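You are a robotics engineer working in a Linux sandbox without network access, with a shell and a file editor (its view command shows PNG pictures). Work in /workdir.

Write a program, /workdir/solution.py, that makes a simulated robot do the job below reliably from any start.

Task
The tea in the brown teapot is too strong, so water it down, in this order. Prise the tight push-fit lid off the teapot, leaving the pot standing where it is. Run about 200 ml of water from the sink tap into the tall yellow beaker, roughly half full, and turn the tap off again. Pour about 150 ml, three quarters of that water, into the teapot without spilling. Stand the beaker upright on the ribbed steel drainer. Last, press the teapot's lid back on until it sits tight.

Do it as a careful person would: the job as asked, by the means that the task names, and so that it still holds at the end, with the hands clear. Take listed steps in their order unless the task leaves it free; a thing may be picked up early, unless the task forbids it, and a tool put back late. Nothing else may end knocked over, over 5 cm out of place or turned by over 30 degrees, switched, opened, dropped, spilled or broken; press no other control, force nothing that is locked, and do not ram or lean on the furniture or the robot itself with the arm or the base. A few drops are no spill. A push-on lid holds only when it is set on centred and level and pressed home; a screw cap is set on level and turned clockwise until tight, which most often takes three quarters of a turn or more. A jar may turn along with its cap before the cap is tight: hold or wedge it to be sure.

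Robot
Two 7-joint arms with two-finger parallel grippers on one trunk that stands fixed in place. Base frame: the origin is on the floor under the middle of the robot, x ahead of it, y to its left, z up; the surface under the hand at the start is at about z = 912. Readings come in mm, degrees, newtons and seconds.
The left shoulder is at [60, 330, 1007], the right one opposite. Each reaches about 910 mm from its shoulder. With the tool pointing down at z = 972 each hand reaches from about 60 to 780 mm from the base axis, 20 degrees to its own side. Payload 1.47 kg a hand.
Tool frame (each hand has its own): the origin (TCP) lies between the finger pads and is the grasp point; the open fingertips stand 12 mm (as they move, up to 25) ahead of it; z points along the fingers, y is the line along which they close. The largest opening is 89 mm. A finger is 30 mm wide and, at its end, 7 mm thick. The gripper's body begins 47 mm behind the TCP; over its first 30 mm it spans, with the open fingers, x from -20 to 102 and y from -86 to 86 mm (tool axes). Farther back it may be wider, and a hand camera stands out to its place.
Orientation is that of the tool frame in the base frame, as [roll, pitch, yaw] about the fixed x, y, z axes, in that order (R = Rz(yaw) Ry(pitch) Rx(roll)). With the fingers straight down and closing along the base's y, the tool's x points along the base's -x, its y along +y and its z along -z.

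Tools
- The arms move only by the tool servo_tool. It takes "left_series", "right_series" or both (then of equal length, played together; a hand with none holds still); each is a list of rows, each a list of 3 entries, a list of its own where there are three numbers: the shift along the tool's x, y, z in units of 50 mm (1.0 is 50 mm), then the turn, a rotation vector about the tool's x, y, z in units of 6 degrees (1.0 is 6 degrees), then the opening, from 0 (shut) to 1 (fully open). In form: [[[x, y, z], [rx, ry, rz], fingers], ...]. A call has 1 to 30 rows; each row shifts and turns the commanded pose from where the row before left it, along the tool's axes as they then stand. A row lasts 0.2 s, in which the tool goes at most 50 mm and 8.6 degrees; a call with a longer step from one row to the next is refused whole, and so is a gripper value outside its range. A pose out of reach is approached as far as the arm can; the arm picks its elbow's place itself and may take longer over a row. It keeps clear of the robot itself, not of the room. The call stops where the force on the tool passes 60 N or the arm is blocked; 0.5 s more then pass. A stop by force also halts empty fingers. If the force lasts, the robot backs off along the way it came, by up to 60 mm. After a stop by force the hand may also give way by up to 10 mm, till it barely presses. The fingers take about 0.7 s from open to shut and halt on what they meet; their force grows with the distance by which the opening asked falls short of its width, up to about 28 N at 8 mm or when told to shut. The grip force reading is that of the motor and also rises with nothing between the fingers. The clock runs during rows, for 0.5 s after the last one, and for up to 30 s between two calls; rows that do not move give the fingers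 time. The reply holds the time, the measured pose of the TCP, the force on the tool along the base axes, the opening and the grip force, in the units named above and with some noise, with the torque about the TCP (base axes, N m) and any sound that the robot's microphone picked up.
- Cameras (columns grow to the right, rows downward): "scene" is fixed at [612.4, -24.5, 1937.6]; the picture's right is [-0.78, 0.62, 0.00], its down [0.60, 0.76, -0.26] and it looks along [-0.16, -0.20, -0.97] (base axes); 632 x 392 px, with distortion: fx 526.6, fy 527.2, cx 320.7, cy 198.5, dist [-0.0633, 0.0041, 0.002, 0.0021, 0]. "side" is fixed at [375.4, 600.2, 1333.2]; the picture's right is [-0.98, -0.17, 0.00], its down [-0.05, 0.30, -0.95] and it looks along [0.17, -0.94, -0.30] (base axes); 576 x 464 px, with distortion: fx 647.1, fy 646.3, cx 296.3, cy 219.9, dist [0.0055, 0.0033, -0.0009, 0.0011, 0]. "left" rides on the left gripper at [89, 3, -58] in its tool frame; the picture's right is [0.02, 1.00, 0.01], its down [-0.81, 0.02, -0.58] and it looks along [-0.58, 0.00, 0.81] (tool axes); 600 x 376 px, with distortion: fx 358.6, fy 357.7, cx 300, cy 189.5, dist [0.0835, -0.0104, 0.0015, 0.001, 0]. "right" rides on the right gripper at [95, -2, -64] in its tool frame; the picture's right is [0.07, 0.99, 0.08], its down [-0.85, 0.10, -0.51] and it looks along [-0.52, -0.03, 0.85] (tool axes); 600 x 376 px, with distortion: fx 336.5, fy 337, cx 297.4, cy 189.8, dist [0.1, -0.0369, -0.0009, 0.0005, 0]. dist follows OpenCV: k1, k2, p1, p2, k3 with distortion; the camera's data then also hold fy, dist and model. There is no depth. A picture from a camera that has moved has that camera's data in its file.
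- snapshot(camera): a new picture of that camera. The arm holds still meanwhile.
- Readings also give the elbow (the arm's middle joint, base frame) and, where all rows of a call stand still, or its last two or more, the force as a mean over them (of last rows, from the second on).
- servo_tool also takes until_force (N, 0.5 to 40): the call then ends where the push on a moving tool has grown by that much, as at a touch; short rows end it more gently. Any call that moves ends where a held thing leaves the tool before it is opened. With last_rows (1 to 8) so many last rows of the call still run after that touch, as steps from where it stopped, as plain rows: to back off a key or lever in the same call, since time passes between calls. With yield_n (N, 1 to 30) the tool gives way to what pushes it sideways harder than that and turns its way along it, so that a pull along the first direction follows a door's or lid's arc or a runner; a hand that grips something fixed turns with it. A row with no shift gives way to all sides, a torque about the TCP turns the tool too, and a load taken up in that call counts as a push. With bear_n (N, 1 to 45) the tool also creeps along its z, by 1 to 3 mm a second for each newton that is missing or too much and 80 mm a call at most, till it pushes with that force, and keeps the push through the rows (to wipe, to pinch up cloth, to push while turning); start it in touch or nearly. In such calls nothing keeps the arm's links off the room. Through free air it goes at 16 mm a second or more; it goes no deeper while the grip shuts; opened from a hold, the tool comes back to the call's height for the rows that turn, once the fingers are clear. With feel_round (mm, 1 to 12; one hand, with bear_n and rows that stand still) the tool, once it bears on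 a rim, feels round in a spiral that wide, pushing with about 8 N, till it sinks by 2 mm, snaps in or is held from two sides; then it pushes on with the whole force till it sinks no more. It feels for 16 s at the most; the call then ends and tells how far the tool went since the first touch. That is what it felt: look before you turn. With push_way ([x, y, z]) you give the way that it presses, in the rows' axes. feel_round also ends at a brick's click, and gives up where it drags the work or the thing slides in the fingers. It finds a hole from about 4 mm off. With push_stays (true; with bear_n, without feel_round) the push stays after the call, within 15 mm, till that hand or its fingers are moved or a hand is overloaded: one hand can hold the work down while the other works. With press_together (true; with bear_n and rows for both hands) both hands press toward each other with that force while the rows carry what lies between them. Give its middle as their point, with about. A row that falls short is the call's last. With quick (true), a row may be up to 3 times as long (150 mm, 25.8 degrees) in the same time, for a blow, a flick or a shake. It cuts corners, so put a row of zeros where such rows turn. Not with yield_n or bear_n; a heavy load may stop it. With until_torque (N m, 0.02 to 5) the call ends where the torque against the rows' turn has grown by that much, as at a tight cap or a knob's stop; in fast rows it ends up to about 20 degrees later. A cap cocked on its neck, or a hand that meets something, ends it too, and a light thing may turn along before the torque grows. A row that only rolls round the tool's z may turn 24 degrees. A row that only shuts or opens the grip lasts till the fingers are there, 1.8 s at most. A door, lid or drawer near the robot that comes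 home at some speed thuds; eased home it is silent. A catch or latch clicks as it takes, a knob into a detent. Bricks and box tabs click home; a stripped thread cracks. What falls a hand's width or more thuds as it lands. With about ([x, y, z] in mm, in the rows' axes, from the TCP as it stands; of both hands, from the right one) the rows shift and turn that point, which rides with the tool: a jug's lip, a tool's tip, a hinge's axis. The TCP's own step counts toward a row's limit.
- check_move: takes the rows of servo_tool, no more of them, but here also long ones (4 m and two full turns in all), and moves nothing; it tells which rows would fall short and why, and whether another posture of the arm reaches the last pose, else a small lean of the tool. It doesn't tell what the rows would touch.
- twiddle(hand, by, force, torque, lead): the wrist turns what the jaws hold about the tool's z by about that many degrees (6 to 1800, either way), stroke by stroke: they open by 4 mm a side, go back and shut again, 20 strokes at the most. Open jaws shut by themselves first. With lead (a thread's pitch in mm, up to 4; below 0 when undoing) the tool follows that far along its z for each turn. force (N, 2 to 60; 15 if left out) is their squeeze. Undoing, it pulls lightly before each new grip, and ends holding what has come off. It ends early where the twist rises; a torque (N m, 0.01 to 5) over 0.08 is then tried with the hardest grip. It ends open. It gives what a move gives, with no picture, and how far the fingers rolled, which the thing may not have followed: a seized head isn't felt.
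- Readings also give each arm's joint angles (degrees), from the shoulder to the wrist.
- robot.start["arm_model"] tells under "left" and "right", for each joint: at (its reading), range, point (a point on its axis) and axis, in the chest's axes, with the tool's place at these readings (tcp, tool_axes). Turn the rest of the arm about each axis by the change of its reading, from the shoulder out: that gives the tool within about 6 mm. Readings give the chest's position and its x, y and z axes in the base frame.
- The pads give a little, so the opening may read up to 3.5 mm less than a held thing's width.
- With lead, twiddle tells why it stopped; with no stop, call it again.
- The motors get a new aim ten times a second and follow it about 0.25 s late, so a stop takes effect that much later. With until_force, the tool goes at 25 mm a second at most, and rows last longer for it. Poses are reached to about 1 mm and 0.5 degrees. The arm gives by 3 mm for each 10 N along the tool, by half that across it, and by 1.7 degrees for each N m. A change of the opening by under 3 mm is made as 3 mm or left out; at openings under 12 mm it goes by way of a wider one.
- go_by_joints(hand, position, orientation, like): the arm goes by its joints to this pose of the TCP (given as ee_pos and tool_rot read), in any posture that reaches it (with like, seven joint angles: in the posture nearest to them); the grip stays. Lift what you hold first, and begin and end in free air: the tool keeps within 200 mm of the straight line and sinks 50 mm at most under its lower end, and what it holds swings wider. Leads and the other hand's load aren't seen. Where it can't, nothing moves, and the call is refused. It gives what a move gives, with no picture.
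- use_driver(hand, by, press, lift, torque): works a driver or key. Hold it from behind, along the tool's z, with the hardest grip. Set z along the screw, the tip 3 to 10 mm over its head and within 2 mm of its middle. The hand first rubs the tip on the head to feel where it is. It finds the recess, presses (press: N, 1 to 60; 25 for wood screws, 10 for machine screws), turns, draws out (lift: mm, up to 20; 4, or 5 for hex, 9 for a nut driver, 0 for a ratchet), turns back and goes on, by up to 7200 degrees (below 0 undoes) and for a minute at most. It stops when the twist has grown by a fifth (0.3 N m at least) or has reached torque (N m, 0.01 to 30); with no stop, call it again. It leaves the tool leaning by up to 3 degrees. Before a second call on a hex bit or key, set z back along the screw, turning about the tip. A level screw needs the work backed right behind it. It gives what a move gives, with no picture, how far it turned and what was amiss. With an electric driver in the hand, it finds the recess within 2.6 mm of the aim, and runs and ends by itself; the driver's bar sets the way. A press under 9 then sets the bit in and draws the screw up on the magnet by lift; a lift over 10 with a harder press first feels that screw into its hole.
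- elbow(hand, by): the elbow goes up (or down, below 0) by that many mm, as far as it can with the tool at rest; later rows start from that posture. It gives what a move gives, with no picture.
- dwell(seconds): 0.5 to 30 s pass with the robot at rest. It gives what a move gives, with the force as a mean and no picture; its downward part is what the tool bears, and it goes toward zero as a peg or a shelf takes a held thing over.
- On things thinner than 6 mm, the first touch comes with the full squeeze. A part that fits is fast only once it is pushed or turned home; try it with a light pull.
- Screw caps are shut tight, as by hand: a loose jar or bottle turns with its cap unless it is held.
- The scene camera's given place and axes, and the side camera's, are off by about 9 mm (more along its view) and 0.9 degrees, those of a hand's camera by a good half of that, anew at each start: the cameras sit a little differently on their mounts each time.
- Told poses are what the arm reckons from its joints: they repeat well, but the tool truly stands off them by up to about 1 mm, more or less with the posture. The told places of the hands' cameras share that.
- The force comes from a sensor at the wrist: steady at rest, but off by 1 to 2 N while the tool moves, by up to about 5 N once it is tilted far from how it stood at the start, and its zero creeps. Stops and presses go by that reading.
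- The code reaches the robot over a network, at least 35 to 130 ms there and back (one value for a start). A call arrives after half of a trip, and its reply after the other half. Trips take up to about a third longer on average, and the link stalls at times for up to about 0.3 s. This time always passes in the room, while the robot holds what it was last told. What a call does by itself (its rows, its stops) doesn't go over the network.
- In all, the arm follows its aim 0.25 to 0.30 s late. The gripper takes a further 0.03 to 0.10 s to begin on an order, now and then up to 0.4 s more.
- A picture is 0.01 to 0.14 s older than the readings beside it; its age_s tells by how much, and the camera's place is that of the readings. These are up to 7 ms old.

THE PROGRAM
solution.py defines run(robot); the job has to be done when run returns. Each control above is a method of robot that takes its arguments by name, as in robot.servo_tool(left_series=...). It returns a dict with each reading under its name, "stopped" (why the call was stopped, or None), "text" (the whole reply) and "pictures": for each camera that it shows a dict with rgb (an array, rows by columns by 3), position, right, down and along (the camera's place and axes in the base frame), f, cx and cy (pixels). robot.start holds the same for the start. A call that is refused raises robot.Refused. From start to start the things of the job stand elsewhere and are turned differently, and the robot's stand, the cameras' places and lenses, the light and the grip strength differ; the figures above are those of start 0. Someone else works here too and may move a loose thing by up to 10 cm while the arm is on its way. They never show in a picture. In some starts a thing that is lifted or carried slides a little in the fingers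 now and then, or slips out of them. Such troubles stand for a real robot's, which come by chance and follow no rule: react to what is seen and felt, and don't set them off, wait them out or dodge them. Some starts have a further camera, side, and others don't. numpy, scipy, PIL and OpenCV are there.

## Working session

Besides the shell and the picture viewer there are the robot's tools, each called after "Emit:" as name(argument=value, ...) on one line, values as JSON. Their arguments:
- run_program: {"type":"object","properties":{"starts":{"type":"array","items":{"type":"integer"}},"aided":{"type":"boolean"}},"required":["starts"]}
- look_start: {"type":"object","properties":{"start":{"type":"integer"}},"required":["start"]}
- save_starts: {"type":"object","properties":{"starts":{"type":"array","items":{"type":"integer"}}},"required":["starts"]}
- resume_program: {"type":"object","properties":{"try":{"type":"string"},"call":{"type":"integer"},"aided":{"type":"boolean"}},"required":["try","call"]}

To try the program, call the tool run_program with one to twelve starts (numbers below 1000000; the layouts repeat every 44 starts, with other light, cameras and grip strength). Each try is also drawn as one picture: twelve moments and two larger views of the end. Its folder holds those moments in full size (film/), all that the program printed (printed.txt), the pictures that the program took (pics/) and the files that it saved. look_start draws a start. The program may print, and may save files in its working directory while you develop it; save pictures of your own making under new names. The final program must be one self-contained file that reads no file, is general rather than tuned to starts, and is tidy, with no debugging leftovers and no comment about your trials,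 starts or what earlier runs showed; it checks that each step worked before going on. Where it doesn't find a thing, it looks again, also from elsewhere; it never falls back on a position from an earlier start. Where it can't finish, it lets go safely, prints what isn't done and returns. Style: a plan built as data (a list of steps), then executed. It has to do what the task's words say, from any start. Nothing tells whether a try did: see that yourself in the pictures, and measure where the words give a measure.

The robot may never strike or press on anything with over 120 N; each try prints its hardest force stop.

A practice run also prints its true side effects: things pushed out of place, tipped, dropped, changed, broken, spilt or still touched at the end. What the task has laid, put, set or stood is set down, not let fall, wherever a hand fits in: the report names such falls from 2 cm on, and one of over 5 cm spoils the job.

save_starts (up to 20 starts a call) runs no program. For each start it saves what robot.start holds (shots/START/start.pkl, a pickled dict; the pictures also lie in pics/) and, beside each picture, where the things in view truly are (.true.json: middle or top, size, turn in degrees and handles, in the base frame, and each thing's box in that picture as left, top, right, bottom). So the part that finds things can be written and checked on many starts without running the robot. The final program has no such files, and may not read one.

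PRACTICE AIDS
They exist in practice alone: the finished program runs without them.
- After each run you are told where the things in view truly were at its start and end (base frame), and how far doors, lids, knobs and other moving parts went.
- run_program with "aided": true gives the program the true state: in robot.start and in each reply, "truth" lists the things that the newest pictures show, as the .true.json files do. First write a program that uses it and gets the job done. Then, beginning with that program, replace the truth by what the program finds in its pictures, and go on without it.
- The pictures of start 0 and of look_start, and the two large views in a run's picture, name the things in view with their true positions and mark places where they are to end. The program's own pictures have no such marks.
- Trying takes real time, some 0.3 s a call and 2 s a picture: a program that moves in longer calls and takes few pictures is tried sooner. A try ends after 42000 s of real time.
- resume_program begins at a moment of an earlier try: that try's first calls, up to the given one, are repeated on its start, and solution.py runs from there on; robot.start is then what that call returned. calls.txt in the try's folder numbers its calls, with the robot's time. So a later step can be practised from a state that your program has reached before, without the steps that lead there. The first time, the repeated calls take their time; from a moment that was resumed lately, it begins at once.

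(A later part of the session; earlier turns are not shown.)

```bash
cd /workdir; cat src/g_plan.py src/h_find.py
```

```text
# ---------------------------------------------------------------- planning moves

LEAST_GAP, LINK_MARGIN, JOINT_MARGIN = 5.0, 12.0, 6.0
DETOURS = [None, 0, (-130, 0, 0), 80, (-250, 0, 60), (-100, 150, 40), (60, 0, 120)]
SEED_POSTURES = np.random.default_rng(1).uniform([-60, -40, -70, 25, -170, -60, -170],
                                                 [90, 60, 70, 130, 170, 130, 170], (24, 7))


@dataclass
class Stroke:
    """One way to do something: the poses that the tool passes, and how little that way is liked."""
    frames: list
    cost: float = 0.0
    note: object = None


def ball_gaps(points, balls):
    if not len(balls):
        return np.full(points.shape[:-1], np.inf)
    squares = np.sum(points ** 2, axis=-1)[..., None] - 2 * points @ balls[:, :3].T + np.sum(balls[:, :3] ** 2, axis=1)
    return (np.sqrt(np.abs(squares)) - balls[:, 3]).min(axis=-1)


def box_gaps(points, boxes):
    beyond = np.maximum(boxes[:, ::2] - points[..., None, :], points[..., None, :] - boxes[:, 1::2])
    return length(np.maximum(beyond, 0)).min(axis=-1)


class Planner:
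    """Finds postures and ways for one arm that keep clear of the room and of the robot."""

    def __init__(self, world, hand, opening=None, without=(), load=None):
        self.hand, self.arm = hand, hand.arm
        self.hand_balls = hand.arm.hand_balls(hand.width() if opening is None else opening)
        if hand.load:
            load, without = carry_balls(hand.load.frame, hand.load.balls), [*without, hand.load.name]
        self.own = len(self.arm.link_balls) + len(self.hand_balls)
        if load is not None:
            self.hand_balls = np.vstack([self.hand_balls, load])
        self.balls = np.vstack([world.balls(without), world.other(hand).bulk() + [0, 0, 0, 8]])
        self.boxes = [(np.linalg.inv(frame), boxes) for frame, boxes in world.boxes()]
        carriers = np.r_[self.arm.carriers, [8] * len(self.hand_balls)]
        self.pairs = np.nonzero(carriers[:, None] + 3 <= carriers)
        self.margins = np.where(carriers < 8, LINK_MARGIN, 0.0) - 1000.0 * (carriers == 1)
        self.random = np.random.default_rng(int(hand.link.readings["t"] * 10))

    def gaps(self, joints):
        """Per posture, the least gap round arm and load, and round the arm alone."""
        if len(joints) > 200:
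            return np.hstack([self.gaps(joints[:200]), self.gaps(joints[200:])])
        centres, radii = self.arm.balls(joints, self.hand_balls)
        gaps = ball_gaps(centres, self.balls)
        for frame, boxes in self.boxes:
            gaps = np.minimum(gaps, box_gaps(carry(frame, centres), boxes))
        gaps -= radii + self.margins
        a, b = self.pairs
        inner = (length(centres[:, a] - centres[:, b]) - radii[a] - radii[b]).min(axis=1) - LINK_MARGIN
        return np.minimum([gaps.min(axis=1), gaps[:, :self.own].min(axis=1)], inner)

    def slack(self, joints):
        return np.minimum(joints - self.arm.low, self.arm.high - joints).min(axis=1)

    def follow(self, ways, which, joints, least=LEAST_GAP):
        """Run each posture along its way; gives the costs (infinite if barred) and the last postures."""
        paths = {index: [ways[index][0], *trace(ways[index], 25, 8)] for index in set(which)}
        ends = np.array([len(paths[index]) for index in which])
        joints, worst = joints.copy(), np.zeros(len(joints))
        for step in range(max(ends, default=0)):
            going = np.flatnonzero(np.isfinite(worst) & (step < ends))
            if not len(going):
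                break
            goals = np.array([paths[index][step] for index in which[going]])
            after, error = self.arm.approach(joints[going], goals, 4)
            (gap, arm_gap), slack = self.gaps(after), self.slack(after)
            jump = np.abs(after - joints[going]).max(axis=1)
            strains = [(35 - arm_gap) / 15, (25 - slack) / 15, jump / 20, (after[:, 3] - 130) / 20]
            cost = np.sum(np.maximum(strains, 0) ** 2, axis=0)
            cost[(error > 2) | (gap < least) | (slack < JOINT_MARGIN) | (jump > 32)] = np.inf
            joints[going], worst[going] = after, np.maximum(worst[going], cost)
        return worst, joints

    def postures(self, strokes):
        """Rows of (cost, stroke, posture at its start) for all ways found, the best first."""
        now = self.hand.joints()
        seeds = np.vstack([now, SEED_POSTURES])
        which = np.arange(len(strokes)).repeat(len(seeds))
        goals = np.array([stroke.frames[0] for stroke in strokes])[which]
        joints, error = self.arm.approach(np.tile(seeds, (len(strokes), 1)), goals, 24)
        usable = (error < 1) & (self.slack(joints) > JOINT_MARGIN)
        which, joints = which[usable], joints[usable]
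        costs, _ = self.follow([stroke.frames for stroke in strokes], which, joints)
        costs += np.array([stroke.cost for stroke in strokes])[which] + length(joints - now) / 200
        return [(costs[i], strokes[which[i]], joints[i]) for i in np.argsort(costs) if np.isfinite(costs[i])]

    def least_gap(self):
        """The gap to keep on leaving the present posture, which may itself be a tight one."""
        return min(LEAST_GAP, self.gaps(self.hand.joints()[None])[0, 0] - 2)

    def route(self, goal):
        """Postures with free joint moves between them from here to the goal, by two random trees."""
        start, least = self.hand.joints(), self.least_gap()

        def farthest(source, target):
            line = np.linspace(source, target, int(np.abs(target - source).max() / 2.5) + 2)
            needed = np.minimum(least + 0.6 * np.minimum(length(line - start), length(line - goal)), 25)
            barred = np.flatnonzero(self.gaps(line)[0] < needed)
            return line[max(barred[0] - 3, 0)] if len(barred) else target

        def grow(tree, target):
            way = min(tree, key=lambda way: length(way[-1] - target))
            tree.append([*way, farthest(way[-1], target)])
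            return tree[-1]

        trees, target = [[[start]], [[goal]]], goal
        for _ in range(80 if self.gaps(goal[None])[0, 0] > least else 0):
            out = grow(trees[0], target)
            back = grow(trees[1], out[-1])
            if back[-1] is out[-1]:
                way, route = (out + back[::-1] if out[0] is start else back + out[::-1]), [0]
                while route[-1] < len(way) - 1:
                    later = range(len(way) - 1, route[-1], -1)
                    route.append(next((i for i in later if farthest(way[route[-1]], way[i]) is way[i]), later[-1]))
                return [way[i] for i in route]
            trees.reverse()
            target = start + self.random.uniform() * (goal - start) + self.random.normal(0, 30, 7)
            target = np.clip(target, self.arm.low + JOINT_MARGIN, self.arm.high - JOINT_MARGIN)
        return None

    def hops(self, start, end):
        """Split a joint move into parts in which the tool keeps near a straight line."""
        places = self.arm.tools(np.linspace(start, end, 11))[:, :3, 3]
        sag = min(places[0, 2], places[-1, 2]) - places[:, 2].min()
        if sag < 25 and length(places - np.linspace(places[0], places[-1], 11)).max() < 120:
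            return [end]
        return self.hops(start, (start + end) / 2) + self.hops((start + end) / 2, end)


def lead_in(here, there, detour):
    """The tool's way between two poses: straight, over a height, or through a shifted midpoint."""
    if detour is None:
        return [here, there]
    if np.isscalar(detour):
        top = max(here[2, 3], there[2, 3]) + detour
        return [here, *(shifted(end, (top - end[2, 3]) * UP) for end in (here, there)), there]
    half_turn = turn(turn_vector(there[:3, :3] @ here[:3, :3].T) / 2)
    return [here, pose((here + there)[:3, 3] / 2 + detour, half_turn @ here[:3, :3]), there]


def best_glide(mover, planner, strokes):
    """(cost, stroke, way there) for the best stroke that the servo reaches from the present posture."""
    joints = mover.hand.joints()[None]
    here, best = mover.arm.tools(joints)[0], (np.inf, None, None)
    for rank, detour in enumerate(DETOURS):
        hopeful = [stroke for stroke in strokes if stroke.cost + 1.5 * rank < best[0]]
        if not hopeful:
            break
        leads = [lead_in(here, stroke.frames[0], detour) for stroke in hopeful]
        costs, starts = mover.follow(leads, np.arange(len(leads)), joints.repeat(len(leads), axis=0), mover.least_gap())
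        free = np.flatnonzero(np.isfinite(costs))
        costs = 0.5 * costs + 0.2 * rank + [stroke.cost for stroke in hopeful]
        costs[free] += planner.follow([stroke.frames for stroke in hopeful], free, starts[free])[0]
        if costs.min() < best[0]:
            best = (costs.min(), hopeful[costs.argmin()], leads[costs.argmin()][1:])
    return best


def reach(world, hand, strokes, **surroundings):
    """Choose the best of the strokes, bring the hand to its start and give that stroke back.

    The surroundings are the Planner's options for the stroke itself. Water is carried by the servo
    alone, since a move by the joints would tip it.
    """
    wet = hand.load is world.beaker and world.water > 0
    for _ in range(4):
        planner, mover = Planner(world, hand, **surroundings), Planner(world, hand)
        cost, stroke, lead = best_glide(mover, planner, strokes)
        rivals = [] if wet else [rival for rival in strokes if rival.cost + 1.2 < cost]
        options = [row for row in planner.postures(rivals)[:6] if row[0] + 0.8 < cost] if rivals else []
        routes = ((rival, mover.route(joints)) for _, rival, joints in options)
        stroke, route = next((pair for pair in routes if pair[1]), (stroke, None))
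        if stroke is None:
            break
        if route is None:
            hand.glide(lead, *((22, 5) if wet else (40, 7)))
            return stroke
        try:
            for start, end in zip(route, route[1:]):
                for joints in mover.hops(start, end):
                    hand.swing(joints)
            return stroke
        except Refused:
            continue
    raise NoWay(f"the {hand.name} hand has no free way")


# ---------------------------------------------------------------- finding things in pictures

def peaks(scores, size, count):
    """Flat indices of the highest local maxima."""
    tops = np.flatnonzero(scores == ndimage.maximum_filter(scores, size))
    return tops[np.argsort(-scores.flat[tops])][:count]


def edge_votes(views, tubes, frames):
    """How well the pictures' edges follow the tubes' outlines, for each of the tubes' frames."""
    middle = np.linalg.inv(frames[len(frames) // 2])
    votes = np.zeros(len(frames))
    for view in views:
        eye = carry(middle, view.eye())
        points, along = (np.vstack(part) for part in zip(*(tube_outline(tube, eye) for tube in tubes)))
        here, there = (view.pixels(local @ frames[:, :3, :3].transpose(0, 2, 1) + frames[:, None, :3, 3])
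                       for local in (points, points + along))
        run = unit(there - here)
        right, down = (view.sample(slope * view.open, here) for slope in view.slopes)
        edge = np.abs(right * run[..., 1] - down * run[..., 0])
        clutter = np.abs(right * run[..., 0] + down * run[..., 1])
        votes += (np.tanh(edge / 0.08) - np.tanh(clutter / 0.08)).mean(axis=1)
    return votes


def placements(frame, xs=(0,), ys=(0,), yaws=(0,)):
    grid = np.array(list(itertools.product(xs, ys, yaws)), float)
    changes = np.tile(np.eye(4), (len(grid), 1, 1))
    changes[:, :2, 3], changes[:, :3, :3] = grid[:, :2], turn(grid[:, 2:] * UP)
    return frame @ changes


def span(half, step):
    return np.arange(-half, half + step / 2, step)


def best_placement(views, tubes, frame, **ranges):
    frames = placements(frame, **ranges)
    votes = edge_votes(views, tubes, frames)
    return frames[votes.argmax()], votes.max()


def seam(x0, x1, y0, y1):
    return beads([(x0, y0, 1, 0.8), (x1, y1, 1, 0.8)], 30)


LENGTHWISE_SEAMS = ([seam(x, x, -300, -15) for x in RIBS_X] + [seam(x, x, 90, 430) for x in BOWL[:2]]
                    + [seam(x, x, -300, 450) for x in (-450, -496)])
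CROSSWISE_SEAMS = [seam(-380, -80, y, y) for y in (20, *BOWL[2:], 514)] + [ball_ring(24, 0, 4, 30) + [*DRAIN, 0]]
TAP_BODY = [beads(tube, 4) for tube in (TAP_COLUMN, TAP_RISER, LEVER_HUB, LEVER_ROD)]


def find_sink(views, top):
    """The sink's frame from its ribs, rims and tap, and by how much it beats the next best."""
    xs, yaws = span(220, 3), span(15, 1)
    frames = placements(pose([800, 0, top]), xs=xs, yaws=yaws)
    votes = edge_votes(views, LENGTHWISE_SEAMS, frames).reshape(len(xs), len(yaws))
    whole = LENGTHWISE_SEAMS + CROSSWISE_SEAMS + TAP_BODY
    found = []
    for frame in frames[peaks(votes, (15, 31), 5)]:
        frame, _ = best_placement(views, whole, frame, ys=span(300, 3))
        found.append(best_placement(views, whole, frame, xs=span(4, 2), ys=span(4, 2), yaws=span(0.8, 0.4)))
    found.sort(key=lambda pair: -pair[1])
    return found[0][0], found[0][1] / max(found[1][1], 1e-6)


def fit_tap(views, sink):
    """The sink's frame set exactly on the tap, and the frame of the tap's swivelling neck."""
    for shifts in (span(34, 2), span(3, 0.5)):
        sink, _ = best_placement(views, TAP_BODY, sink, xs=shifts, ys=shifts)
    neck = sink @ pose(0, turn(UP * 180))
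    for yaws in (span(90, 1), span(6, 0.5)):
        neck, _ = best_placement(views, [beads(TAP_NECK, 4)], neck, yaws=yaws)
    return sink, neck


def colour_spots(thing, views, centre, half):
    """The places round the centre where the thing would cover most of its own colour."""
    xs, ys = span(half[0], 7), span(half[1], 7)
    frames = placements(pose(centre), xs, ys)
    heights = np.linspace(*thing.profile[[0, -1], 1], 5)[1:]
    body = lathe(zip(0.9 * np.interp(heights, *thing.profile.T[::-1]), heights), 10)
    votes = sum(view.sample((2 * view.colours[thing.colour] - 1) * view.open,
                            view.pixels(frames[:, None, :3, 3] + body)).mean(axis=1) for view in views)
    votes = ndimage.gaussian_filter(votes.reshape(len(xs), len(ys)), 1)
    return [frames[index] for index in peaks(votes, 11, 3) if votes.flat[index] > 0.05]


@dataclass
class Fit:
    """An outline laid on the pictures: its frame, the edge points found and how firmly they fix it."""
    frame: np.ndarray
    points: np.ndarray
    firmness: np.ndarray
    share: float

    def good(self):
        return len(self.points) >= 20 and self.share > 0.42


def fit_outline(thing, views, frame, about, doubt, reaches=(14, 8, 4, 2, 2)):
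    """Shift and turn a thing in the frame `about`, within the doubt, onto its edges in the views."""
    relative, doubt, change = np.linalg.inv(about) @ frame, np.array(doubt) + 1e-3, np.zeros(6)
    for within in reaches:
        nearby = [nudged(about, change + step) for step in 0.1 * np.eye(7, 6, -1)]
        frame = nearby[0] @ relative
        firmness, pull, hits, in_sight = np.diag(doubt ** -2), -change / doubt ** 2, [], 0
        for view in views:
            scale = view.focal[0] / length(carry(frame, thing.profile[-1, 1] * UP) - view.eye())
            noise = 0.5 + 0.15 * scale
            for colour, points, normals in thing.outlines(frame, view.eye()):
                pixels, across, sighted, found = view.edges(colour, points, normals, round(max(within * scale, 3)))
                local = carry(np.linalg.inv(nearby[0]), points[found])
                moved = view.pixels(np.array([carry(near, local) for near in nearby]))
                miss, *others = np.sum((moved - pixels[found]) * across[found], axis=-1)
                rates = (others - miss) / 0.1
                weights = 0.25 / (noise ** 2 + (2 * miss / within) ** 2)
                firmness += (rates * weights) @ rates.T
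                pull -= rates @ (weights * miss)
                hits.append(points[found][np.abs(miss) < 2.5 * noise])
                in_sight += sighted.sum()
        change += np.linalg.solve(firmness, pull)
    hits = np.vstack(hits)
    return Fit(nudged(about, change) @ relative, hits, firmness, len(hits) / max(in_sight, 1))


def volume_below(beaker, level):
    return 0.008 * np.sum(carry(beaker, BEAKER_CELLS)[:, 2] < level)


def water_in(view, beaker):
    """The water in the beaker, from where the yellow of its inner wall turns pale; None if nowhere."""
    wall = carry(beaker, lathe([(beaker_bore(height), height) for height in (BEAKER_FLOOR, BEAKER_HEIGHT)], 120))
    low, high = wall.reshape(2, -1, 3)
    levels = np.arange(low[:, 2].min(), high[:, 2].min() + 3, 0.25)
    parts = (levels[:, None] - low[:, 2]) / np.maximum(high[:, 2] - low[:, 2], 1)
    points = low + parts[..., None] * (high - low)
    local, eye = (carry(np.linalg.inv(beaker), place) for place in (points, view.eye()))
    at_rim = eye + (local - eye) * (eye[2] - BEAKER_HEIGHT) / np.maximum(eye[2] - local[..., 2:], 1)
    pixels = view.pixels(points)
    seen = (parts > 0.03) & (parts < 0.95) & (length(at_rim[..., :2]) < BEAKER_RADIUS - 4)
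    seen &= view.sample(view.open, pixels) > 0.9
    paleness = view.sample(view.paleness, pixels)
    both = seen[:-12] & seen[12:]
    drops = np.sum(np.clip(paleness[:-12] - paleness[12:], -0.15, 0.15) * both, axis=1) / (both.sum(axis=1) + 6)
    drops = ndimage.gaussian_filter1d(drops, 3)
    return volume_below(beaker, levels[drops.argmax() + 6]) if drops.max() > 0.025 else None
```

```bash
cd /workdir; cat src/i_eyes.py src/j_strokes.py
```

```text
# ---------------------------------------------------------------- keeping track of things

@dataclass
class Sighting:
    """Where a camera saw a point of a standing thing. Sightings at one stand share a number."""
    thing: Thing
    view: View
    offset: np.ndarray
    seen_at: np.ndarray
    weight: np.ndarray
    stand: int = 0


class Eyes:
    """Keeps the things' places, the drainer's height and the cameras' mounts true to the pictures."""

    def __init__(self, world):
        self.world, self.sightings, self.stands = world, [], np.zeros((0, 2))
        self.told_top = world.top

    def view(self, hand, picture=None):
        return View(hand.camera, picture or hand.picture(), np.vstack([each.bulk() for each in self.world.hands]))

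    def watch(self, hand, target, azimuths, elevations, distances, through=()):
        """Take a picture of the target from one of these sides, the earlier ones preferred."""
        blockers = np.vstack([self.world.balls(through), self.world.other(hand).bulk()])
        squint = np.degrees(np.arcsin(-hand.lens[0, 2]))
        strokes = []
        for choice in itertools.product(*map(enumerate, (azimuths, elevations, distances))):
            ranks, (azimuth, elevation, distance) = zip(*choice)
            axes = aim(azimuth, elevation - squint)
            eye = target - distance * axes @ hand.lens[:3, 2]
            hidden = np.max(np.linspace(45, 0, 12) - ball_gaps(np.linspace(target, eye, 12), blockers), initial=0)
            strokes.append(Stroke([pose(eye - axes @ hand.lens[:3, 3], axes)],
                                  np.dot(ranks, [0.3, 0.8, 0.4]) + hidden / 8))
        reach(self.world, hand, strokes)
        return self.view(hand)

    def unhidden(self, view, thing, frame):
        """The view without what lies before the thing or would blend with it."""
        others = [other for other in self.world.things if other is not thing]
        balls = np.vstack([view.robot_balls, self.world.balls([thing.name])])
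        nearer = length(balls[:, :3] - view.eye()) < length(carry(frame, thing.profile[-1, 1] * UP) - view.eye()) + 15
        return view.behind(np.vstack([balls[nearer]] + [other.bulk() for other in others if other.colour == thing.colour]))

    def search(self, thing, views):
        """Look for a standing thing all over the drainer."""
        centre = carry(self.world.sink, [np.mean(FREE_DRAINER[:2]), np.mean(FREE_DRAINER[2:]), 0])
        clear = [self.unhidden(view, thing, pose(centre)) for view in views]
        for thing.frame in colour_spots(thing, clear, centre, (280, 250)):
            if any([self.sight(thing, view) for view in views]):
                return True
        thing.frame = None
        return False

    def sight(self, thing, view):
        """Look for a standing thing round where it was; tells whether the view shows it."""
        was = pose(thing.foot())
        guesses = [was, *colour_spots(thing, [self.unhidden(view, thing, was)], thing.foot(), (125, 125))]
        fit = max((fit_outline(thing, [self.unhidden(view, thing, guess)], guess, guess, [30, 30, 12, 0, 0, 0])
                   for guess in guesses), key=lambda fit: len(fit.points) * fit.share)
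        if not fit.good():
            return False
        point = fit.points.mean(axis=0)
        axes, ray = view.frame()[:3, :3], point - view.eye()
        slanting = thing is self.world.pot and thing.covered and -unit(ray)[2] < 0.98
        doubt = (np.linalg.inv(fit.firmness[:3, :3]) + np.outer(ray, ray) * (0.015 if slanting else 0.007) ** 2
                 + np.eye(3) * ((1.5 if slanting else 0.4) ** 2 + (0.001 * length(ray)) ** 2))
        weight = np.linalg.cholesky(np.linalg.inv(doubt)).T @ axes
        self.record(Sighting(thing, view, point - fit.frame[:3, 3], ray @ axes, weight), fit.frame[:2, 3])
        return True

    def record(self, sighting, place):
        """Add a sighting at the thing's last stand, or at a new one where it doesn't agree with that."""
        earlier = [old.stand for old in self.sightings if old.thing is sighting.thing]
        before = self.adjusted().cost if earlier else 0.0
        self.sightings.append(sighting)
        if earlier and not sighting.thing.handled:
            sighting.stand = earlier[-1]
            solution = self.adjusted()
            if solution.cost < before + 12:
                return self.adopt(solution.x, sighting)
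        sighting.stand, self.stands = len(self.stands), np.vstack([self.stands, place])
        return self.adopt(self.adjusted().x, sighting)

    def adjusted(self):
        """The mounts, the drainer's height and the stands that agree best with all sightings."""
        told, offsets, seen_at, weights, stands, cameras = (np.array(column) for column in zip(*(
            (each.view.told, each.offset, each.seen_at, each.weight, each.stand, HANDS.index(each.view.camera.name))
            for each in self.sightings)))

        def misses(values):
            mounts, top, places = values[:12].reshape(2, 6), values[12], values[13:].reshape(-1, 2)
            frames = told @ np.array([nudged(np.eye(4), mount) for mount in mounts])[cameras]
            points = np.column_stack([places[stands], np.full(len(stands), top)]) + offsets
            local = np.einsum("ni,nij->nj", points - frames[:, :3, 3], frames[:, :3, :3])
            return np.r_[np.einsum("nij,nj->ni", weights, local - seen_at).ravel(),
                         (mounts / MOUNT_DOUBT).ravel(), (top - self.told_top) / 12]

        start = np.r_[self.world.left.camera.mount, self.world.right.camera.mount, self.world.top, self.stands.ravel()]
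        return least_squares(misses, start, loss="soft_l1", f_scale=3)

    def adopt(self, values, sighting):
        world, thing = self.world, sighting.thing
        world.left.camera.mount, world.right.camera.mount = values[:12].reshape(2, 6)
        world.top = world.sink[2, 3] = world.neck[2, 3] = values[12]
        self.stands = values[13:].reshape(-1, 2)
        thing.frame, thing.handled = pose([*self.stands[sighting.stand], world.top]), False
        if thing is world.pot:
            thing.frame = self.pot_turned(thing.frame, [old.view for old in self.sightings if old.stand == sighting.stand])
            if thing.covered:
                world.lid.frame = pose(thing.foot() + LID_SEAT_HEIGHT * UP)

    @staticmethod
    def pot_turned(frame, views):
        frames = placements(frame, yaws=span(180, 2))
        points = POT_ARMS[:, :3] @ frames[:, :3, :3].transpose(0, 2, 1) + frame[:3, 3]
        votes = sum(view.sample(view.colours["brown"] - 0.5, view.pixels(points)).sum(axis=1) for view in views)
        return frames[ndimage.gaussian_filter1d(votes, 1.5, mode="wrap").argmax()]

    def unmoved(self, thing, view, within):
        """Whether the view shows the thing where it was thought to be."""
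        was = thing.foot().copy()
        return self.sight(thing, view) and length(thing.foot() - was) < within

    def settle_load(self, hand, views):
        """Measure how the load lies in the fingers, in which it may have slid or swung; gives its shift."""
        thing, tool = hand.load, hand.tool()
        grip = tool @ pose([0, 0, KNOB_DEPTH if thing is self.world.lid else 0])
        clear = [self.unhidden(view, thing, thing.pose()) for view in views]
        fit = fit_outline(thing, clear, thing.pose(), grip, [5, 0.7, 5, 0.7, 3, 0.7], (12, 8, 5, 3, 2, 2))
        if not fit.good():
            raise Failed(f"the {thing.name} can't be made out in the fingers")
        shift = length(carry(fit.frame, lathe(thing.profile)) - carry(thing.pose(), lathe(thing.profile))).max()
        thing.frame = np.linalg.inv(tool) @ fit.frame
        return shift


# ---------------------------------------------------------------- the ways of doing each thing

KNOB_DEPTH, KNOB_OPENING, LID_LEANS = 16.5, 48.0, (0, 12, 24, 36, 48)
BEAKER_GRASP_HEIGHT, CARRY_HEIGHT = 78.0, 150.0
LEVER_OPENING = 36.0


def raised(frame, by):
    return shifted(frame, by * UP)


def backed(frame, by):
    return frame @ pose([0, 0, -by])


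def bearing(hand, place):
    return azimuth_of(place - hand.arm.shoulder)


def lean_of(frame):
    return np.degrees(np.arccos(np.clip(frame[2, 2], -1, 1)))


def standing(hand, foot, azimuth):
    """The tool's pose that has its load upright on this foot, with the tool along the azimuth."""
    inverse = np.linalg.inv(hand.load.frame)
    return pose(foot, turn(UP * (azimuth - 90 - azimuth_of(inverse[:3, 1])))) @ inverse


def knob_grasp(foot, azimuth, lean):
    axes = aim(azimuth, 90 - lean)
    return pose(foot + KNOB_HEIGHT * UP - axes @ [-min(0.4 * lean, 9), 0, KNOB_DEPTH], axes)


def knob_strokes(hand, foot, leans):
    """Down onto the knob of a lid with this foot. The note is (azimuth, lean)."""
    strokes = []
    for lean, swerve in itertools.product(leans, span(120, 30)):
        note = (bearing(hand, foot) + swerve, lean)
        grasp = knob_grasp(foot, *note)
        strokes.append(Stroke([raised(grasp, 110), raised(grasp, 8)], lean / 12 + abs(swerve) / 90, note))
    return strokes


def side_grasp(foot, azimuth, pitch):
    return pose(foot + BEAKER_GRASP_HEIGHT * UP, aim(azimuth, pitch))


def side_strokes(foot, pitches=(15, 21), cost=0.0):
    """Down behind a beaker with this foot, round it and up. The note is (azimuth, pitch)."""
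    strokes = []
    for pitch, azimuth in itertools.product(pitches, span(75, 15) - 45):
        grasp = side_grasp(foot, azimuth, pitch)
        frames = [raised(backed(grasp, 70), 110), backed(grasp, 70), grasp, raised(grasp, CARRY_HEIGHT)]
        strokes.append(Stroke(frames, cost + (pitch - 15) / 4 + abs(azimuth + 50) / 90, (azimuth, pitch)))
    return strokes


def filling_strokes(world):
    """Over the bowl, down into it and under the spout, with the stream clear of the hand's camera."""
    hand, outlet = world.left, carry(world.neck, OUTLET)
    strokes = []
    for swerve in span(30, 10):
        azimuth = azimuth_of(world.sink[:3, 0]) - 35 + swerve
        eye = carry(standing(hand, np.zeros(3), azimuth), hand.lens[:3, 3])
        ahead = np.clip(42 + eye @ heading(azimuth), 4, 18)
        under = standing(hand, outlet - ahead * heading(azimuth) - (eye[2] + 30) * UP, azimuth)
        before = shifted(under, -75 * heading(azimuth))
        above = raised(before, world.top + CARRY_HEIGHT + BEAKER_GRASP_HEIGHT - before[2, 3])
        strokes.append(Stroke([above, before, under], abs(swerve) / 30))
    return strokes


def lever_turned(world, frame, angle):
    return turned(frame, carry(world.sink, LEVER_PIVOT), -angle * world.sink[:3, 1])


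def lever_grasp(world, azimuth, pitch):
    return backed(pose(carry(world.sink, LEVER_HANDLE), aim(azimuth_of(world.sink[:3, 0]) + azimuth, pitch)), 8)


def lever_strokes(world):
    """Onto the tap's lever and along its swing. The note is (azimuth, pitch)."""
    strokes = []
    for note in itertools.product((0, 10, 20, 30), (20, 30, 40, 50)):
        grasp = lever_grasp(world, *note)
        frames = [raised(backed(grasp, 90), 40), backed(grasp, 60), grasp, lever_turned(world, grasp, 14)]
        strokes.append(Stroke(frames, abs(note[0] - 15) / 20 + abs(note[1] - 35) / 20, note))
    return strokes


@dataclass
class Pour:
    """A way to tip the beaker over the pot: the tool's azimuth, the water's, and the lip's height."""
    world: World
    azimuth: float
    way: float
    height: float

    def tool(self, tilt):
        toward = heading(self.way)
        lip = (self.world.pot.foot() - np.interp(tilt, [0, 50, 85], [30, 15, 11]) * toward
               + (POT_HEIGHT + np.interp(tilt, [0, 55, 85], [CARRY_HEIGHT + 5, self.height, 20])) * UP)
        upright = standing(self.world.left, lip - BEAKER_RADIUS * toward - BEAKER_HEIGHT * UP, self.azimuth)
        return turned(upright, lip, tilt * np.cross(UP, toward))

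    def frames(self, start, end):
        return [self.tool(tilt) for tilt in np.linspace(start, end, int(abs(end - start) / 6) + 2)]


def pouring_strokes(world):
    strokes = []
    for azimuth, aside, height in itertools.product(span(45, 15) - 45, (-105, -85, -65, 65, 85, 105), (36, 56, 84)):
        pour = Pour(world, azimuth, azimuth + aside, height)
        strokes.append(Stroke(pour.frames(0, 86), (height - 36) / 10 + abs(abs(aside) - 80) / 40, pour))
    return strokes
```

```bash
cd /workdir; cat src/k_job.py; cat dev/build.py dev/debug.py
```

```text
# ---------------------------------------------------------------- the steps

FILL_ML, POURED_SHARE = 200.0, 0.75


class Job:
    """The actions of the plan. Each raises Failed where it didn't work, and may then be run again."""

    def __init__(self, robot):
        self.world = World(robot)
        self.eyes = Eyes(self.world)
        self.link, self.left, self.right = self.world.link, self.world.left, self.world.right
        self.pot, self.lid, self.beaker = self.world.things
        self.overviews = [self.eyes.view(hand, robot.start["pictures"].get(hand.name)) for hand in self.world.hands]
        self.tap_views = []
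        self.filled = 0.0
        self.tap_open = False

    def reach(self, hand, strokes, **surroundings):
        return reach(self.world, hand, strokes, **surroundings)

    def park(self, hand):
        self.reach(hand, [Stroke([pose([x, hand.side * y, self.world.top + z], aim(-10 * hand.side, 70))], cost)
                          for x, y, z, cost in ((380, 340, 400, 0), (330, 400, 470, 1), (250, 450, 400, 2))])

    # ---- looking

    def survey(self):
        """Find the sink, the teapot and the beaker, from one more pair of places at each try."""
        world, swerve = self.world, 8 * (len(self.overviews) - 2)
        for hand in world.hands:
            azimuths = -hand.side * (np.array([35, 45, 25]) + swerve)
            self.overviews.append(self.eyes.watch(hand, np.array([640, 0, world.top]), azimuths, [55, 62], [580, 640]))
        sink, lead = find_sink([view.behind(view.robot_balls) for view in self.overviews], world.top)
        if lead < 1.1:
            raise Failed("the sink was not found")
        world.sink, world.neck = fit_tap([view.behind(view.robot_balls) for view in self.overviews], sink)
        for thing in (self.beaker, self.pot):
            if thing.frame is None and not self.eyes.search(thing, self.overviews):
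                raise Failed(f"the {thing.name} was not found")

    def look_closer(self):
        """See the tap and the beaker from near with both cameras, which also settles their mounts."""
        world = self.world
        for hand, azimuths in ((self.left, [-15, -30, 0]), (self.right, [35, 20, 50])):
            view = self.eyes.watch(hand, carry(world.sink, [-45, 40, 150]), azimuths, [35, 45], [370, 430], ["tap", "lever"])
            self.tap_views.append(view.behind(view.robot_balls))
            self.find(self.beaker, hand, [60, 75, 45])
            if hand is self.left:
                self.park(hand)
        world.sink, world.neck = fit_tap(self.tap_views, world.sink)

    def find(self, thing, hand, elevations):
        """See afresh where a thing stands: from near where it was, then from farther off."""
        for distances in ([230, 290, 360], [430, 500]):
            if thing.frame is not None:
                top = thing.foot() + thing.profile[-1, 1] * UP
                azimuths = bearing(hand, top) + np.array([0, 25, -25, 50, -50])
                if self.eyes.sight(thing, self.eyes.watch(hand, top, azimuths, elevations, distances, [thing.name, "lid"])):
                    return
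        middle = carry(self.world.sink, [-210, -140, 0])
        for swerve in (0, 30, -30):
            azimuths = bearing(hand, middle) + swerve + np.array([0, 10, -10])
            if self.eyes.search(thing, [self.eyes.watch(hand, middle, azimuths, [75, 60], [520, 450], ["teapot", "lid", "beaker"])]):
                return
        raise Failed(f"the {thing.name} was not found standing on the drainer")

    def confirm(self, thing, hand, within):
        """Check from where the hand is that the thing has not been moved; note what else is in sight."""
        view = self.eyes.view(hand)
        if not self.eyes.unmoved(thing, view, within):
            raise Moved(f"the {thing.name} is not where it was")
        return view

    # ---- the lid

    def grasp_knob(self, leans):
        hand, seen = self.right, self.pot if self.pot.covered else self.lid
        hand.grip(KNOB_OPENING)
        note = self.reach(hand, knob_strokes(hand, self.lid.foot(), leans), without=[seen.name, "lid"]).note
        for height, within in ((110, 8), (35, 6)):
            hand.glide([raised(knob_grasp(self.lid.foot(), *note), height)])
            self.confirm(seen, hand, within)
        if hand.feel([raised(knob_grasp(self.lid.foot(), *note), 25), knob_grasp(self.lid.foot(), *note)], until_force=6):
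            hand.glide([raised(hand.tool(), 5)])
        hand.take(self.lid)

    def prise_lid_off(self):
        hand = self.right
        self.find(self.pot, hand, [90, 84, 70])
        self.grasp_knob(LID_LEANS)
        hand.feel([raised(hand.tool(), 12)], mm=1.5)
        self.pot.covered = False
        hand.glide([raised(hand.tool(), 70)])
        self.confirm(self.pot, hand, 8)

    def lay_lid_down(self):
        hand, strokes = self.right, []
        spots = sorted(self.world.free_spots(self.lid, LID_RADIUS + 8), key=lambda row: self.lid_spot_cost(*row))
        for (spot, gap), swerve in itertools.product(spots[:60:3], (0, 45, -45)):
            down = standing(hand, spot, bearing(hand, spot) + swerve)
            strokes.append(Stroke([raised(down, 190), raised(down, 8)], self.lid_spot_cost(spot, gap) + abs(swerve) / 90))
        stroke = self.reach(hand, strokes, opening=KNOB_OPENING)
        hand.glide([raised(stroke.frames[-1], 7)])
        self.touch_down(hand, 15)
        hand.release(KNOB_OPENING)
        hand.glide([raised(hand.tool(), 110)])
        self.eyes.sight(self.lid, self.eyes.view(hand))
        hand.glide(stroke.frames[:1])

    def lid_spot_cost(self, spot, gap):
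        return max(60 - gap, 0) / 20 + max(200 - length(spot - self.beaker.foot()), 0) / 50

    def touch_down(self, hand, expected):
        start = hand.tool()
        if not hand.feel([raised(start, -expected - 12)], mm=2.5, until_force=3.5):
            raise Failed(f"the {hand.load.name} met nothing to stand on")

    def pick_lid_up(self):
        hand = self.right
        self.park(self.left)
        self.find(self.pot, hand, [90, 80, 70])
        seat = self.pot.foot() + LID_SEAT_HEIGHT * UP
        ways = Planner(self.world, hand, KNOB_OPENING, ["teapot"]).postures(knob_strokes(hand, seat, LID_LEANS))
        if not ways:
            raise NoWay("the teapot's mouth is out of reach")
        self.find(self.lid, hand, [85, 70, 55])
        self.grasp_knob([lean for lean in LID_LEANS if lean >= ways[0][1].note[1]])
        hand.glide([raised(hand.tool(), 190)], mm=25)

    def press_lid_on(self):
        hand = self.right
        self.eyes.settle_load(hand, [self.eyes.view(hand)])

        def seated(azimuth):
            return standing(hand, self.pot.foot() + LID_SEAT_HEIGHT * UP, azimuth)

        azimuths = bearing(hand, self.pot.foot()) + span(90, 30)
        azimuth = self.reach(hand, [Stroke([raised(seated(each), 70), seated(each)], abs(each - azimuths.mean()) / 90, each)
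                                    for each in azimuths], opening=KNOB_OPENING, without=["teapot"]).note
        self.confirm(self.pot, hand, 8)
        hand.glide([raised(seated(azimuth), 35)])
        self.confirm(self.pot, hand, 4)
        hand.glide([raised(seated(azimuth), 12)], mm=10)
        heard = len(self.link.sounds)
        hand.feel([raised(seated(azimuth), 6), raised(seated(azimuth), -10)], mm=1.5, until_force=12)
        if not any("snap" in sound for sound in self.link.sounds[heard:]):
            raise Failed("the lid did not snap home")
        hand.release(KNOB_OPENING)
        self.pot.covered = True
        hand.glide([raised(hand.tool(), 90)])

    # ---- the beaker

    def pick_beaker_up(self):
        hand = self.left
        self.park(self.right)
        self.find(self.beaker, hand, [55, 70, 40])
        hand.grip(FULL_OPENING)
        note = self.reach(hand, side_strokes(self.beaker.foot()), without=["beaker"]).note
        self.confirm(self.beaker, hand, 8)
        hand.glide([backed(side_grasp(self.beaker.foot(), *note), 70)])
        self.confirm(self.beaker, hand, 6)
        grasp = side_grasp(self.beaker.foot(), *note)
        hand.glide([backed(grasp, 55), grasp], mm=20)
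        self.confirm(self.beaker, hand, 6)
        hand.take(self.beaker)
        hand.glide([raised(grasp, CARRY_HEIGHT)], mm=25)

    def hold_under_tap(self):
        hand = self.left
        self.eyes.settle_load(hand, [self.eyes.view(hand)])
        self.world.sink, self.world.neck = fit_tap(self.tap_views, self.world.sink)
        self.way_in = self.reach(hand, filling_strokes(self.world), without=["tap"]).frames
        hand.glide(self.way_in, mm=25)

    def grasp_lever(self):
        hand, world = self.right, self.world
        hand.grip(LEVER_OPENING)
        stroke = self.reach(hand, lever_strokes(world), without=["lever"])
        hand.glide(stroke.frames[:2])
        view = self.eyes.view(hand)
        self.tap_views.append(view.behind(view.robot_balls))
        world.sink, _ = best_placement(self.tap_views, TAP_BODY, world.sink, xs=span(4, 0.5), ys=span(4, 0.5))
        self.lever = lever_grasp(world, *stroke.note)
        hand.glide([backed(self.lever, 35), self.lever], until_force=8)
        hand.grip(0.0)
        if abs(hand.width() - LEVER_WIDTH) > 5:
            raise Failed("the fingers missed the tap's lever")

    def gauge(self):
        view = self.eyes.view(self.left)
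        self.eyes.settle_load(self.left, [view])
        return water_in(view, self.beaker.pose())

    def run_water(self):
        hand, world = self.right, self.world
        angle, readings, flow = 0.0, [], 0.0
        self.link.wait(1)
        dry = self.left.reading("mean force")[2]
        self.tap_open = True
        for _ in range(60):
            if angle == 0 or len(readings) > 2 and flow < 3.5:
                step = 2.0 if angle else 7.0
                angle, readings = angle + step, []
                hand.feel([lever_turned(world, hand.tool(), step)], degrees=2)
            now = self.link.wait(np.clip((FILL_ML - self.world.water) / max(flow, 10) / 4, 0.5, 2))
            weighed = (dry - self.left.reading("mean force")[2]) / 9.81e-3
            seen = self.gauge()
            self.world.water = weighed if seen is None else seen
            readings.append((now, weighed))
            flow = np.polyfit(*np.transpose(readings), 1)[0] if len(readings) > 1 else 0.0
            print("fill", now, angle, weighed, seen, flow, hand.force())
            if self.world.water + 4 * flow > FILL_ML:
                break
        spare = (FILL_ML - self.world.water) / max(flow, 1) - 2.0
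        if spare > 0.25:
            self.link.wait(spare)
        hand.feel([lever_turned(world, hand.tool(), -angle - 3)], degrees=4)

    def shut_tap(self):
        hand = self.right
        hand.grip(LEVER_OPENING)
        ready = shifted(backed(self.lever, 20), -16 * self.world.sink[:3, 0])
        hand.glide([ready])
        hand.grip(0.0)
        if not hand.feel([shifted(ready, 32 * self.world.sink[:3, 0])], until_force=18):
            raise Failed("the lever's stop was not felt")
        hand.feel([ready, raised(backed(self.lever, 90), 40)])
        first = self.gauge()
        self.link.wait(4)
        self.filled = self.world.water = self.gauge()
        print("filled", first, self.filled)
        if self.world.water - first > 5:
            raise Failed("the tap still runs")
        self.tap_open = False

    def pour(self):
        hand, world = self.left, self.world
        self.find(self.pot, self.right, [90, 80, 70])
        self.park(self.right)
        hand.glide(self.way_in[::-1], mm=20)
        pour = self.reach(hand, pouring_strokes(world)).note
        hand.glide(pour.frames(0, 35), mm=20, degrees=4)
        mouth = self.pot.foot() + POT_HEIGHT * UP
        view = self.eyes.watch(self.right, mouth + 50 * UP, bearing(self.right, mouth) + np.array([20, 0, 40, -20]), [50, 65, 35], [330, 400], ["teapot", "beaker"])
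        if not self.eyes.unmoved(self.pot, view, 8):
            raise Moved("the teapot is not where it was")
        self.eyes.settle_load(hand, [view, self.eyes.view(hand)])
        keep, tilt, rest = self.filled * (1 - POURED_SHARE), 74.0, 35
        for _ in range(8):
            hand.glide(pour.frames(rest, 55), mm=20, degrees=3)
            hand.glide(pour.frames(55, tilt), mm=20, degrees=0.8)
            self.link.wait(2)
            rest = 58
            hand.glide(pour.frames(tilt, rest), mm=20, degrees=3)
            self.link.wait(1)
            self.world.water = self.gauge()
            print("poured", tilt, self.world.water)
            if self.world.water < keep + 7:
                break
            tilt += (self.world.water - keep) / 7
        hand.glide(pour.frames(rest, 0), mm=20, degrees=4)

    def stand_beaker(self):
        hand, strokes = self.left, []
        self.park(self.right)

        def spot_cost(spot, gap):
            return max(60 - gap, 0) / 15 + length(spot - hand.arm.shoulder) / 200

        spots = sorted(self.world.free_spots(self.beaker, 45), key=lambda row: spot_cost(*row))
        for (spot, gap), azimuth in itertools.product(spots[:30:2], (-90, -70, -50, -30, -10)):
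            down = standing(hand, spot, azimuth)
            frames = [raised(down, CARRY_HEIGHT + 5), down, backed(down, 70), raised(backed(down, 70), 110)]
            strokes.append(Stroke(frames, spot_cost(spot, gap)))
        stroke = self.reach(hand, strokes, opening=FULL_OPENING)
        hand.glide([raised(stroke.frames[1], 15)], mm=25)
        self.touch_down(hand, 15)
        hand.release(FULL_OPENING)
        hand.glide(stroke.frames[2:], mm=25)
        self.confirm(self.beaker, hand, 10)

    def clear_hands(self):
        for hand in self.world.hands:
            self.park(hand)


@dataclass(frozen=True)
class Step:
    what: str
    action: object
    tries: int = 1


PLAN = [
    Step("find the sink, the teapot and the beaker", Job.survey),
    Step("look at the tap", Job.look_closer),
    Step("prise the lid off the teapot", Job.prise_lid_off),
    Step("lay the lid on the drainer", Job.lay_lid_down),
    Step("pick the beaker up", Job.pick_beaker_up),
    Step("hold the beaker under the tap", Job.hold_under_tap),
    Step("take hold of the tap's lever", Job.grasp_lever),
    Step("run 200 ml of water into the beaker", Job.run_water),
    Step("turn the tap off", Job.shut_tap),
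    Step("pour three quarters of the water into the teapot", Job.pour),
    Step("stand the beaker on the drainer", Job.stand_beaker),
    Step("pick the lid up", Job.pick_lid_up),
    Step("press the lid back on", Job.press_lid_on),
    Step("take the hands clear", Job.clear_hands),
]


def run(robot):
    job = Job(robot)
    for step in PLAN:
        step.action(job)
import glob,sys,pickle,base64
src=''.join(open(f).read() for f in sorted(glob.glob('/workdir/src/*.py')))
for a in sys.argv[1:]:
    if ':' in a:
        run,name=a.split(':'); call,i,_,st=[x for x in pickle.load(open(f'/workdir/runs/{run}/states.pkl','rb')) if name in(x[2],str(x[0]))][0]
        src+='\nRESUME=%r\n'%base64.b64encode(pickle.dumps((i,st))); print('resume at call',call)
    else: src+='\n\n'+open(f'/workdir/dev/{a}.py').read()
open('/workdir/solution.py','w').write(src)
# ---- development harness (not part of the final program)
import pickle, sys, traceback, time
np.set_printoptions(precision=1, suppress=True, linewidth=200)
class Recorder:
    def __init__(s, robot):
        s.robot, s.start, s.Refused = robot, robot.start, robot.Refused
        s.log = [('start', {}, robot.start, [])]; s.truth = {t['name']: t for t in robot.start.get('truth') or []}; s.fresh = {}
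    def __getattr__(s, name):
        def call(**k):
            who = [f.name for f in traceback.extract_stack() if f.name in Job.__dict__]
            try: rep = getattr(s.robot, name)(**k)
            except s.Refused as e:
                s.log.append((name, k, str(e), who)); print('  #REFUSED', len(s.log) - 1, name, str(e)[:150], np.round(k.get('like', 0))); raise
            s.log.append((name, k, rep, who))
            if name == 'snapshot': s.fresh = {t['name']: t for t in rep.get('truth') or []}
            s.truth.update({t['name']: t for t in rep.get('truth') or []})
            h = k.get('hand') or ('left' if 'left_series' in k else 'right')
            if rep.get('stopped') or rep.get('heard'):
                print('  #', len(s.log) - 1, who[-1:], name, h, (rep.get('stopped') or '')[:110].replace('the force on the tool changed by as much as was asked; the commanded pose now', 'force'), rep.get('heard'), rep.get(h + '_contact_force'))
            if name == 'go_by_joints' and np.abs(np.array(rep[h + '_joint angles']) - k['like']).max() > 5:
                print('  #posture', len(s.log) - 1, np.array(k['like']), rep[h + '_joint angles'])
            return rep
        return call
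def true_foot(rec, thing):
    t = rec.fresh.get({'teapot': 'teapot', 'lid': 'teapot lid', 'beaker': 'yellow beaker'}[thing.name])
    if not t or thing.frame is None: return None
    if thing.name == 'teapot': return thing.foot() - (np.array(t['centre']) + 2.3 * heading(t['yaw']) - 61 * UP), t.get('tilt')
    return carry(thing.pose(), UP * (17 if thing.name == 'lid' else 62.5)) - t['centre'], t.get('tilt')
def instrument(rec):
    sight, settle, feel = Eyes.sight, Eyes.settle_load, Hand.feel
    def sight2(s, thing, view, *a, **k):
        ok = sight(s, thing, view, *a, **k); print('  .sight', len(rec.log) - 1, thing.name, view.camera.name, ok, thing.foot(), 'stand', s.sightings[-1].stand if ok else None, true_foot(rec, thing)); return ok
    def settle2(s, hand, views, *a, **k):
        r = settle(s, hand, views, *a, **k); t = hand.load; print('  .load', len(rec.log) - 1, t.name, len(views), round(r, 1), t.frame[:3, 3], 'lean', round(lean_of(t.pose()), 1), true_foot(rec, t)); return r
    def feel2(s, frames, *a, **k):
        q = s.joints()[None]
        for T in trace([s.tool(), *frames], 25, 5): q, _ = s.arm.approach(q, T[None], 4)
        r = feel(s, frames, *a, **k)
        if np.abs(q[0] - s.joints()).max() > 10 and not r: print('  #drift', len(rec.log) - 1, s.name, q[0], s.joints())
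        return r
    Eyes.sight, Eyes.settle_load, Hand.feel = sight2, settle2, feel2
def pack(v): return (v.camera.name, dict(v.picture, rgb=cv2.imencode('.jpg', v.picture['rgb'], [1, 80])[1]), v.robot_balls)
def dump_state(job):
    w = job.world; plain = lambda o: {k: copy.deepcopy(v) for k, v in vars(o).items() if v is None or isinstance(v, (np.ndarray, float, int, tuple)) or k == 'way_in'}
    return dict(job=plain(job), world=plain(w), eyes=plain(job.eyes), things=[(plain(t), t.hand and t.hand.name) for t in w.things], hands=[(plain(h), plain(h.camera)) for h in w.hands],
                sightings=[(w.things.index(s.thing), pack(s.view), plain(s)) for s in job.eyes.sightings], taps=[pack(v) for v in job.tap_views])
def load_state(job, st):
    w = job.world; H = {h.name: h for h in w.hands}
    vars(job).update(st['job']); vars(w).update(st['world']); vars(job.eyes).update(st['eyes'])
    for h, (a, b) in zip(w.hands, st['hands']): vars(h).update(a); vars(h.camera).update(b)
    for t, (a, h) in zip(w.things, st['things']):
        vars(t).update(a)
        if h: t.hand = H[h]; H[h].load = t
    unpack = lambda p: View(H[p[0]].camera, dict(p[1], rgb=cv2.imdecode(p[1]['rgb'], 1)), p[2])
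    job.eyes.sightings = [Sighting(w.things[i], unpack(v), **a) for i, v, a in st['sightings']]
    job.tap_views = [unpack(p).behind(p[2]) for p in st['taps']]
RESUME = None
_run = run
def run(robot):
    global REC, JOB
    REC = rec = Recorder(robot); instrument(rec); states = []
    if RESUME:
        import base64
        first, st = pickle.loads(base64.b64decode(RESUME)); init = Job.__init__
        def init2(s, r): init(s, r); load_state(s, st)
        Job.__init__ = init2; robot.start.setdefault('pictures', {})
    for i, step in enumerate(PLAN):
        def act(job, i=i, f=step.action):
            global JOB; JOB = job
            if RESUME and i < first and not states: return
            states.append((len(rec.log) - 1, i, f.__name__, dump_state(job))); print('==', len(rec.log) - 1, f.__name__, job.link.readings['t'])
            return f(job)
        PLAN[i] = replace(step, action=act)
    try: _run(rec)
    except Exception: traceback.print_exc(file=sys.stdout)
    finally:
        pickle.dump(states, open('states.pkl', 'wb'))
        if not getattr(robot, 'replay', False): pickle.dump(rec.log, open('log.pkl', 'wb'))
```

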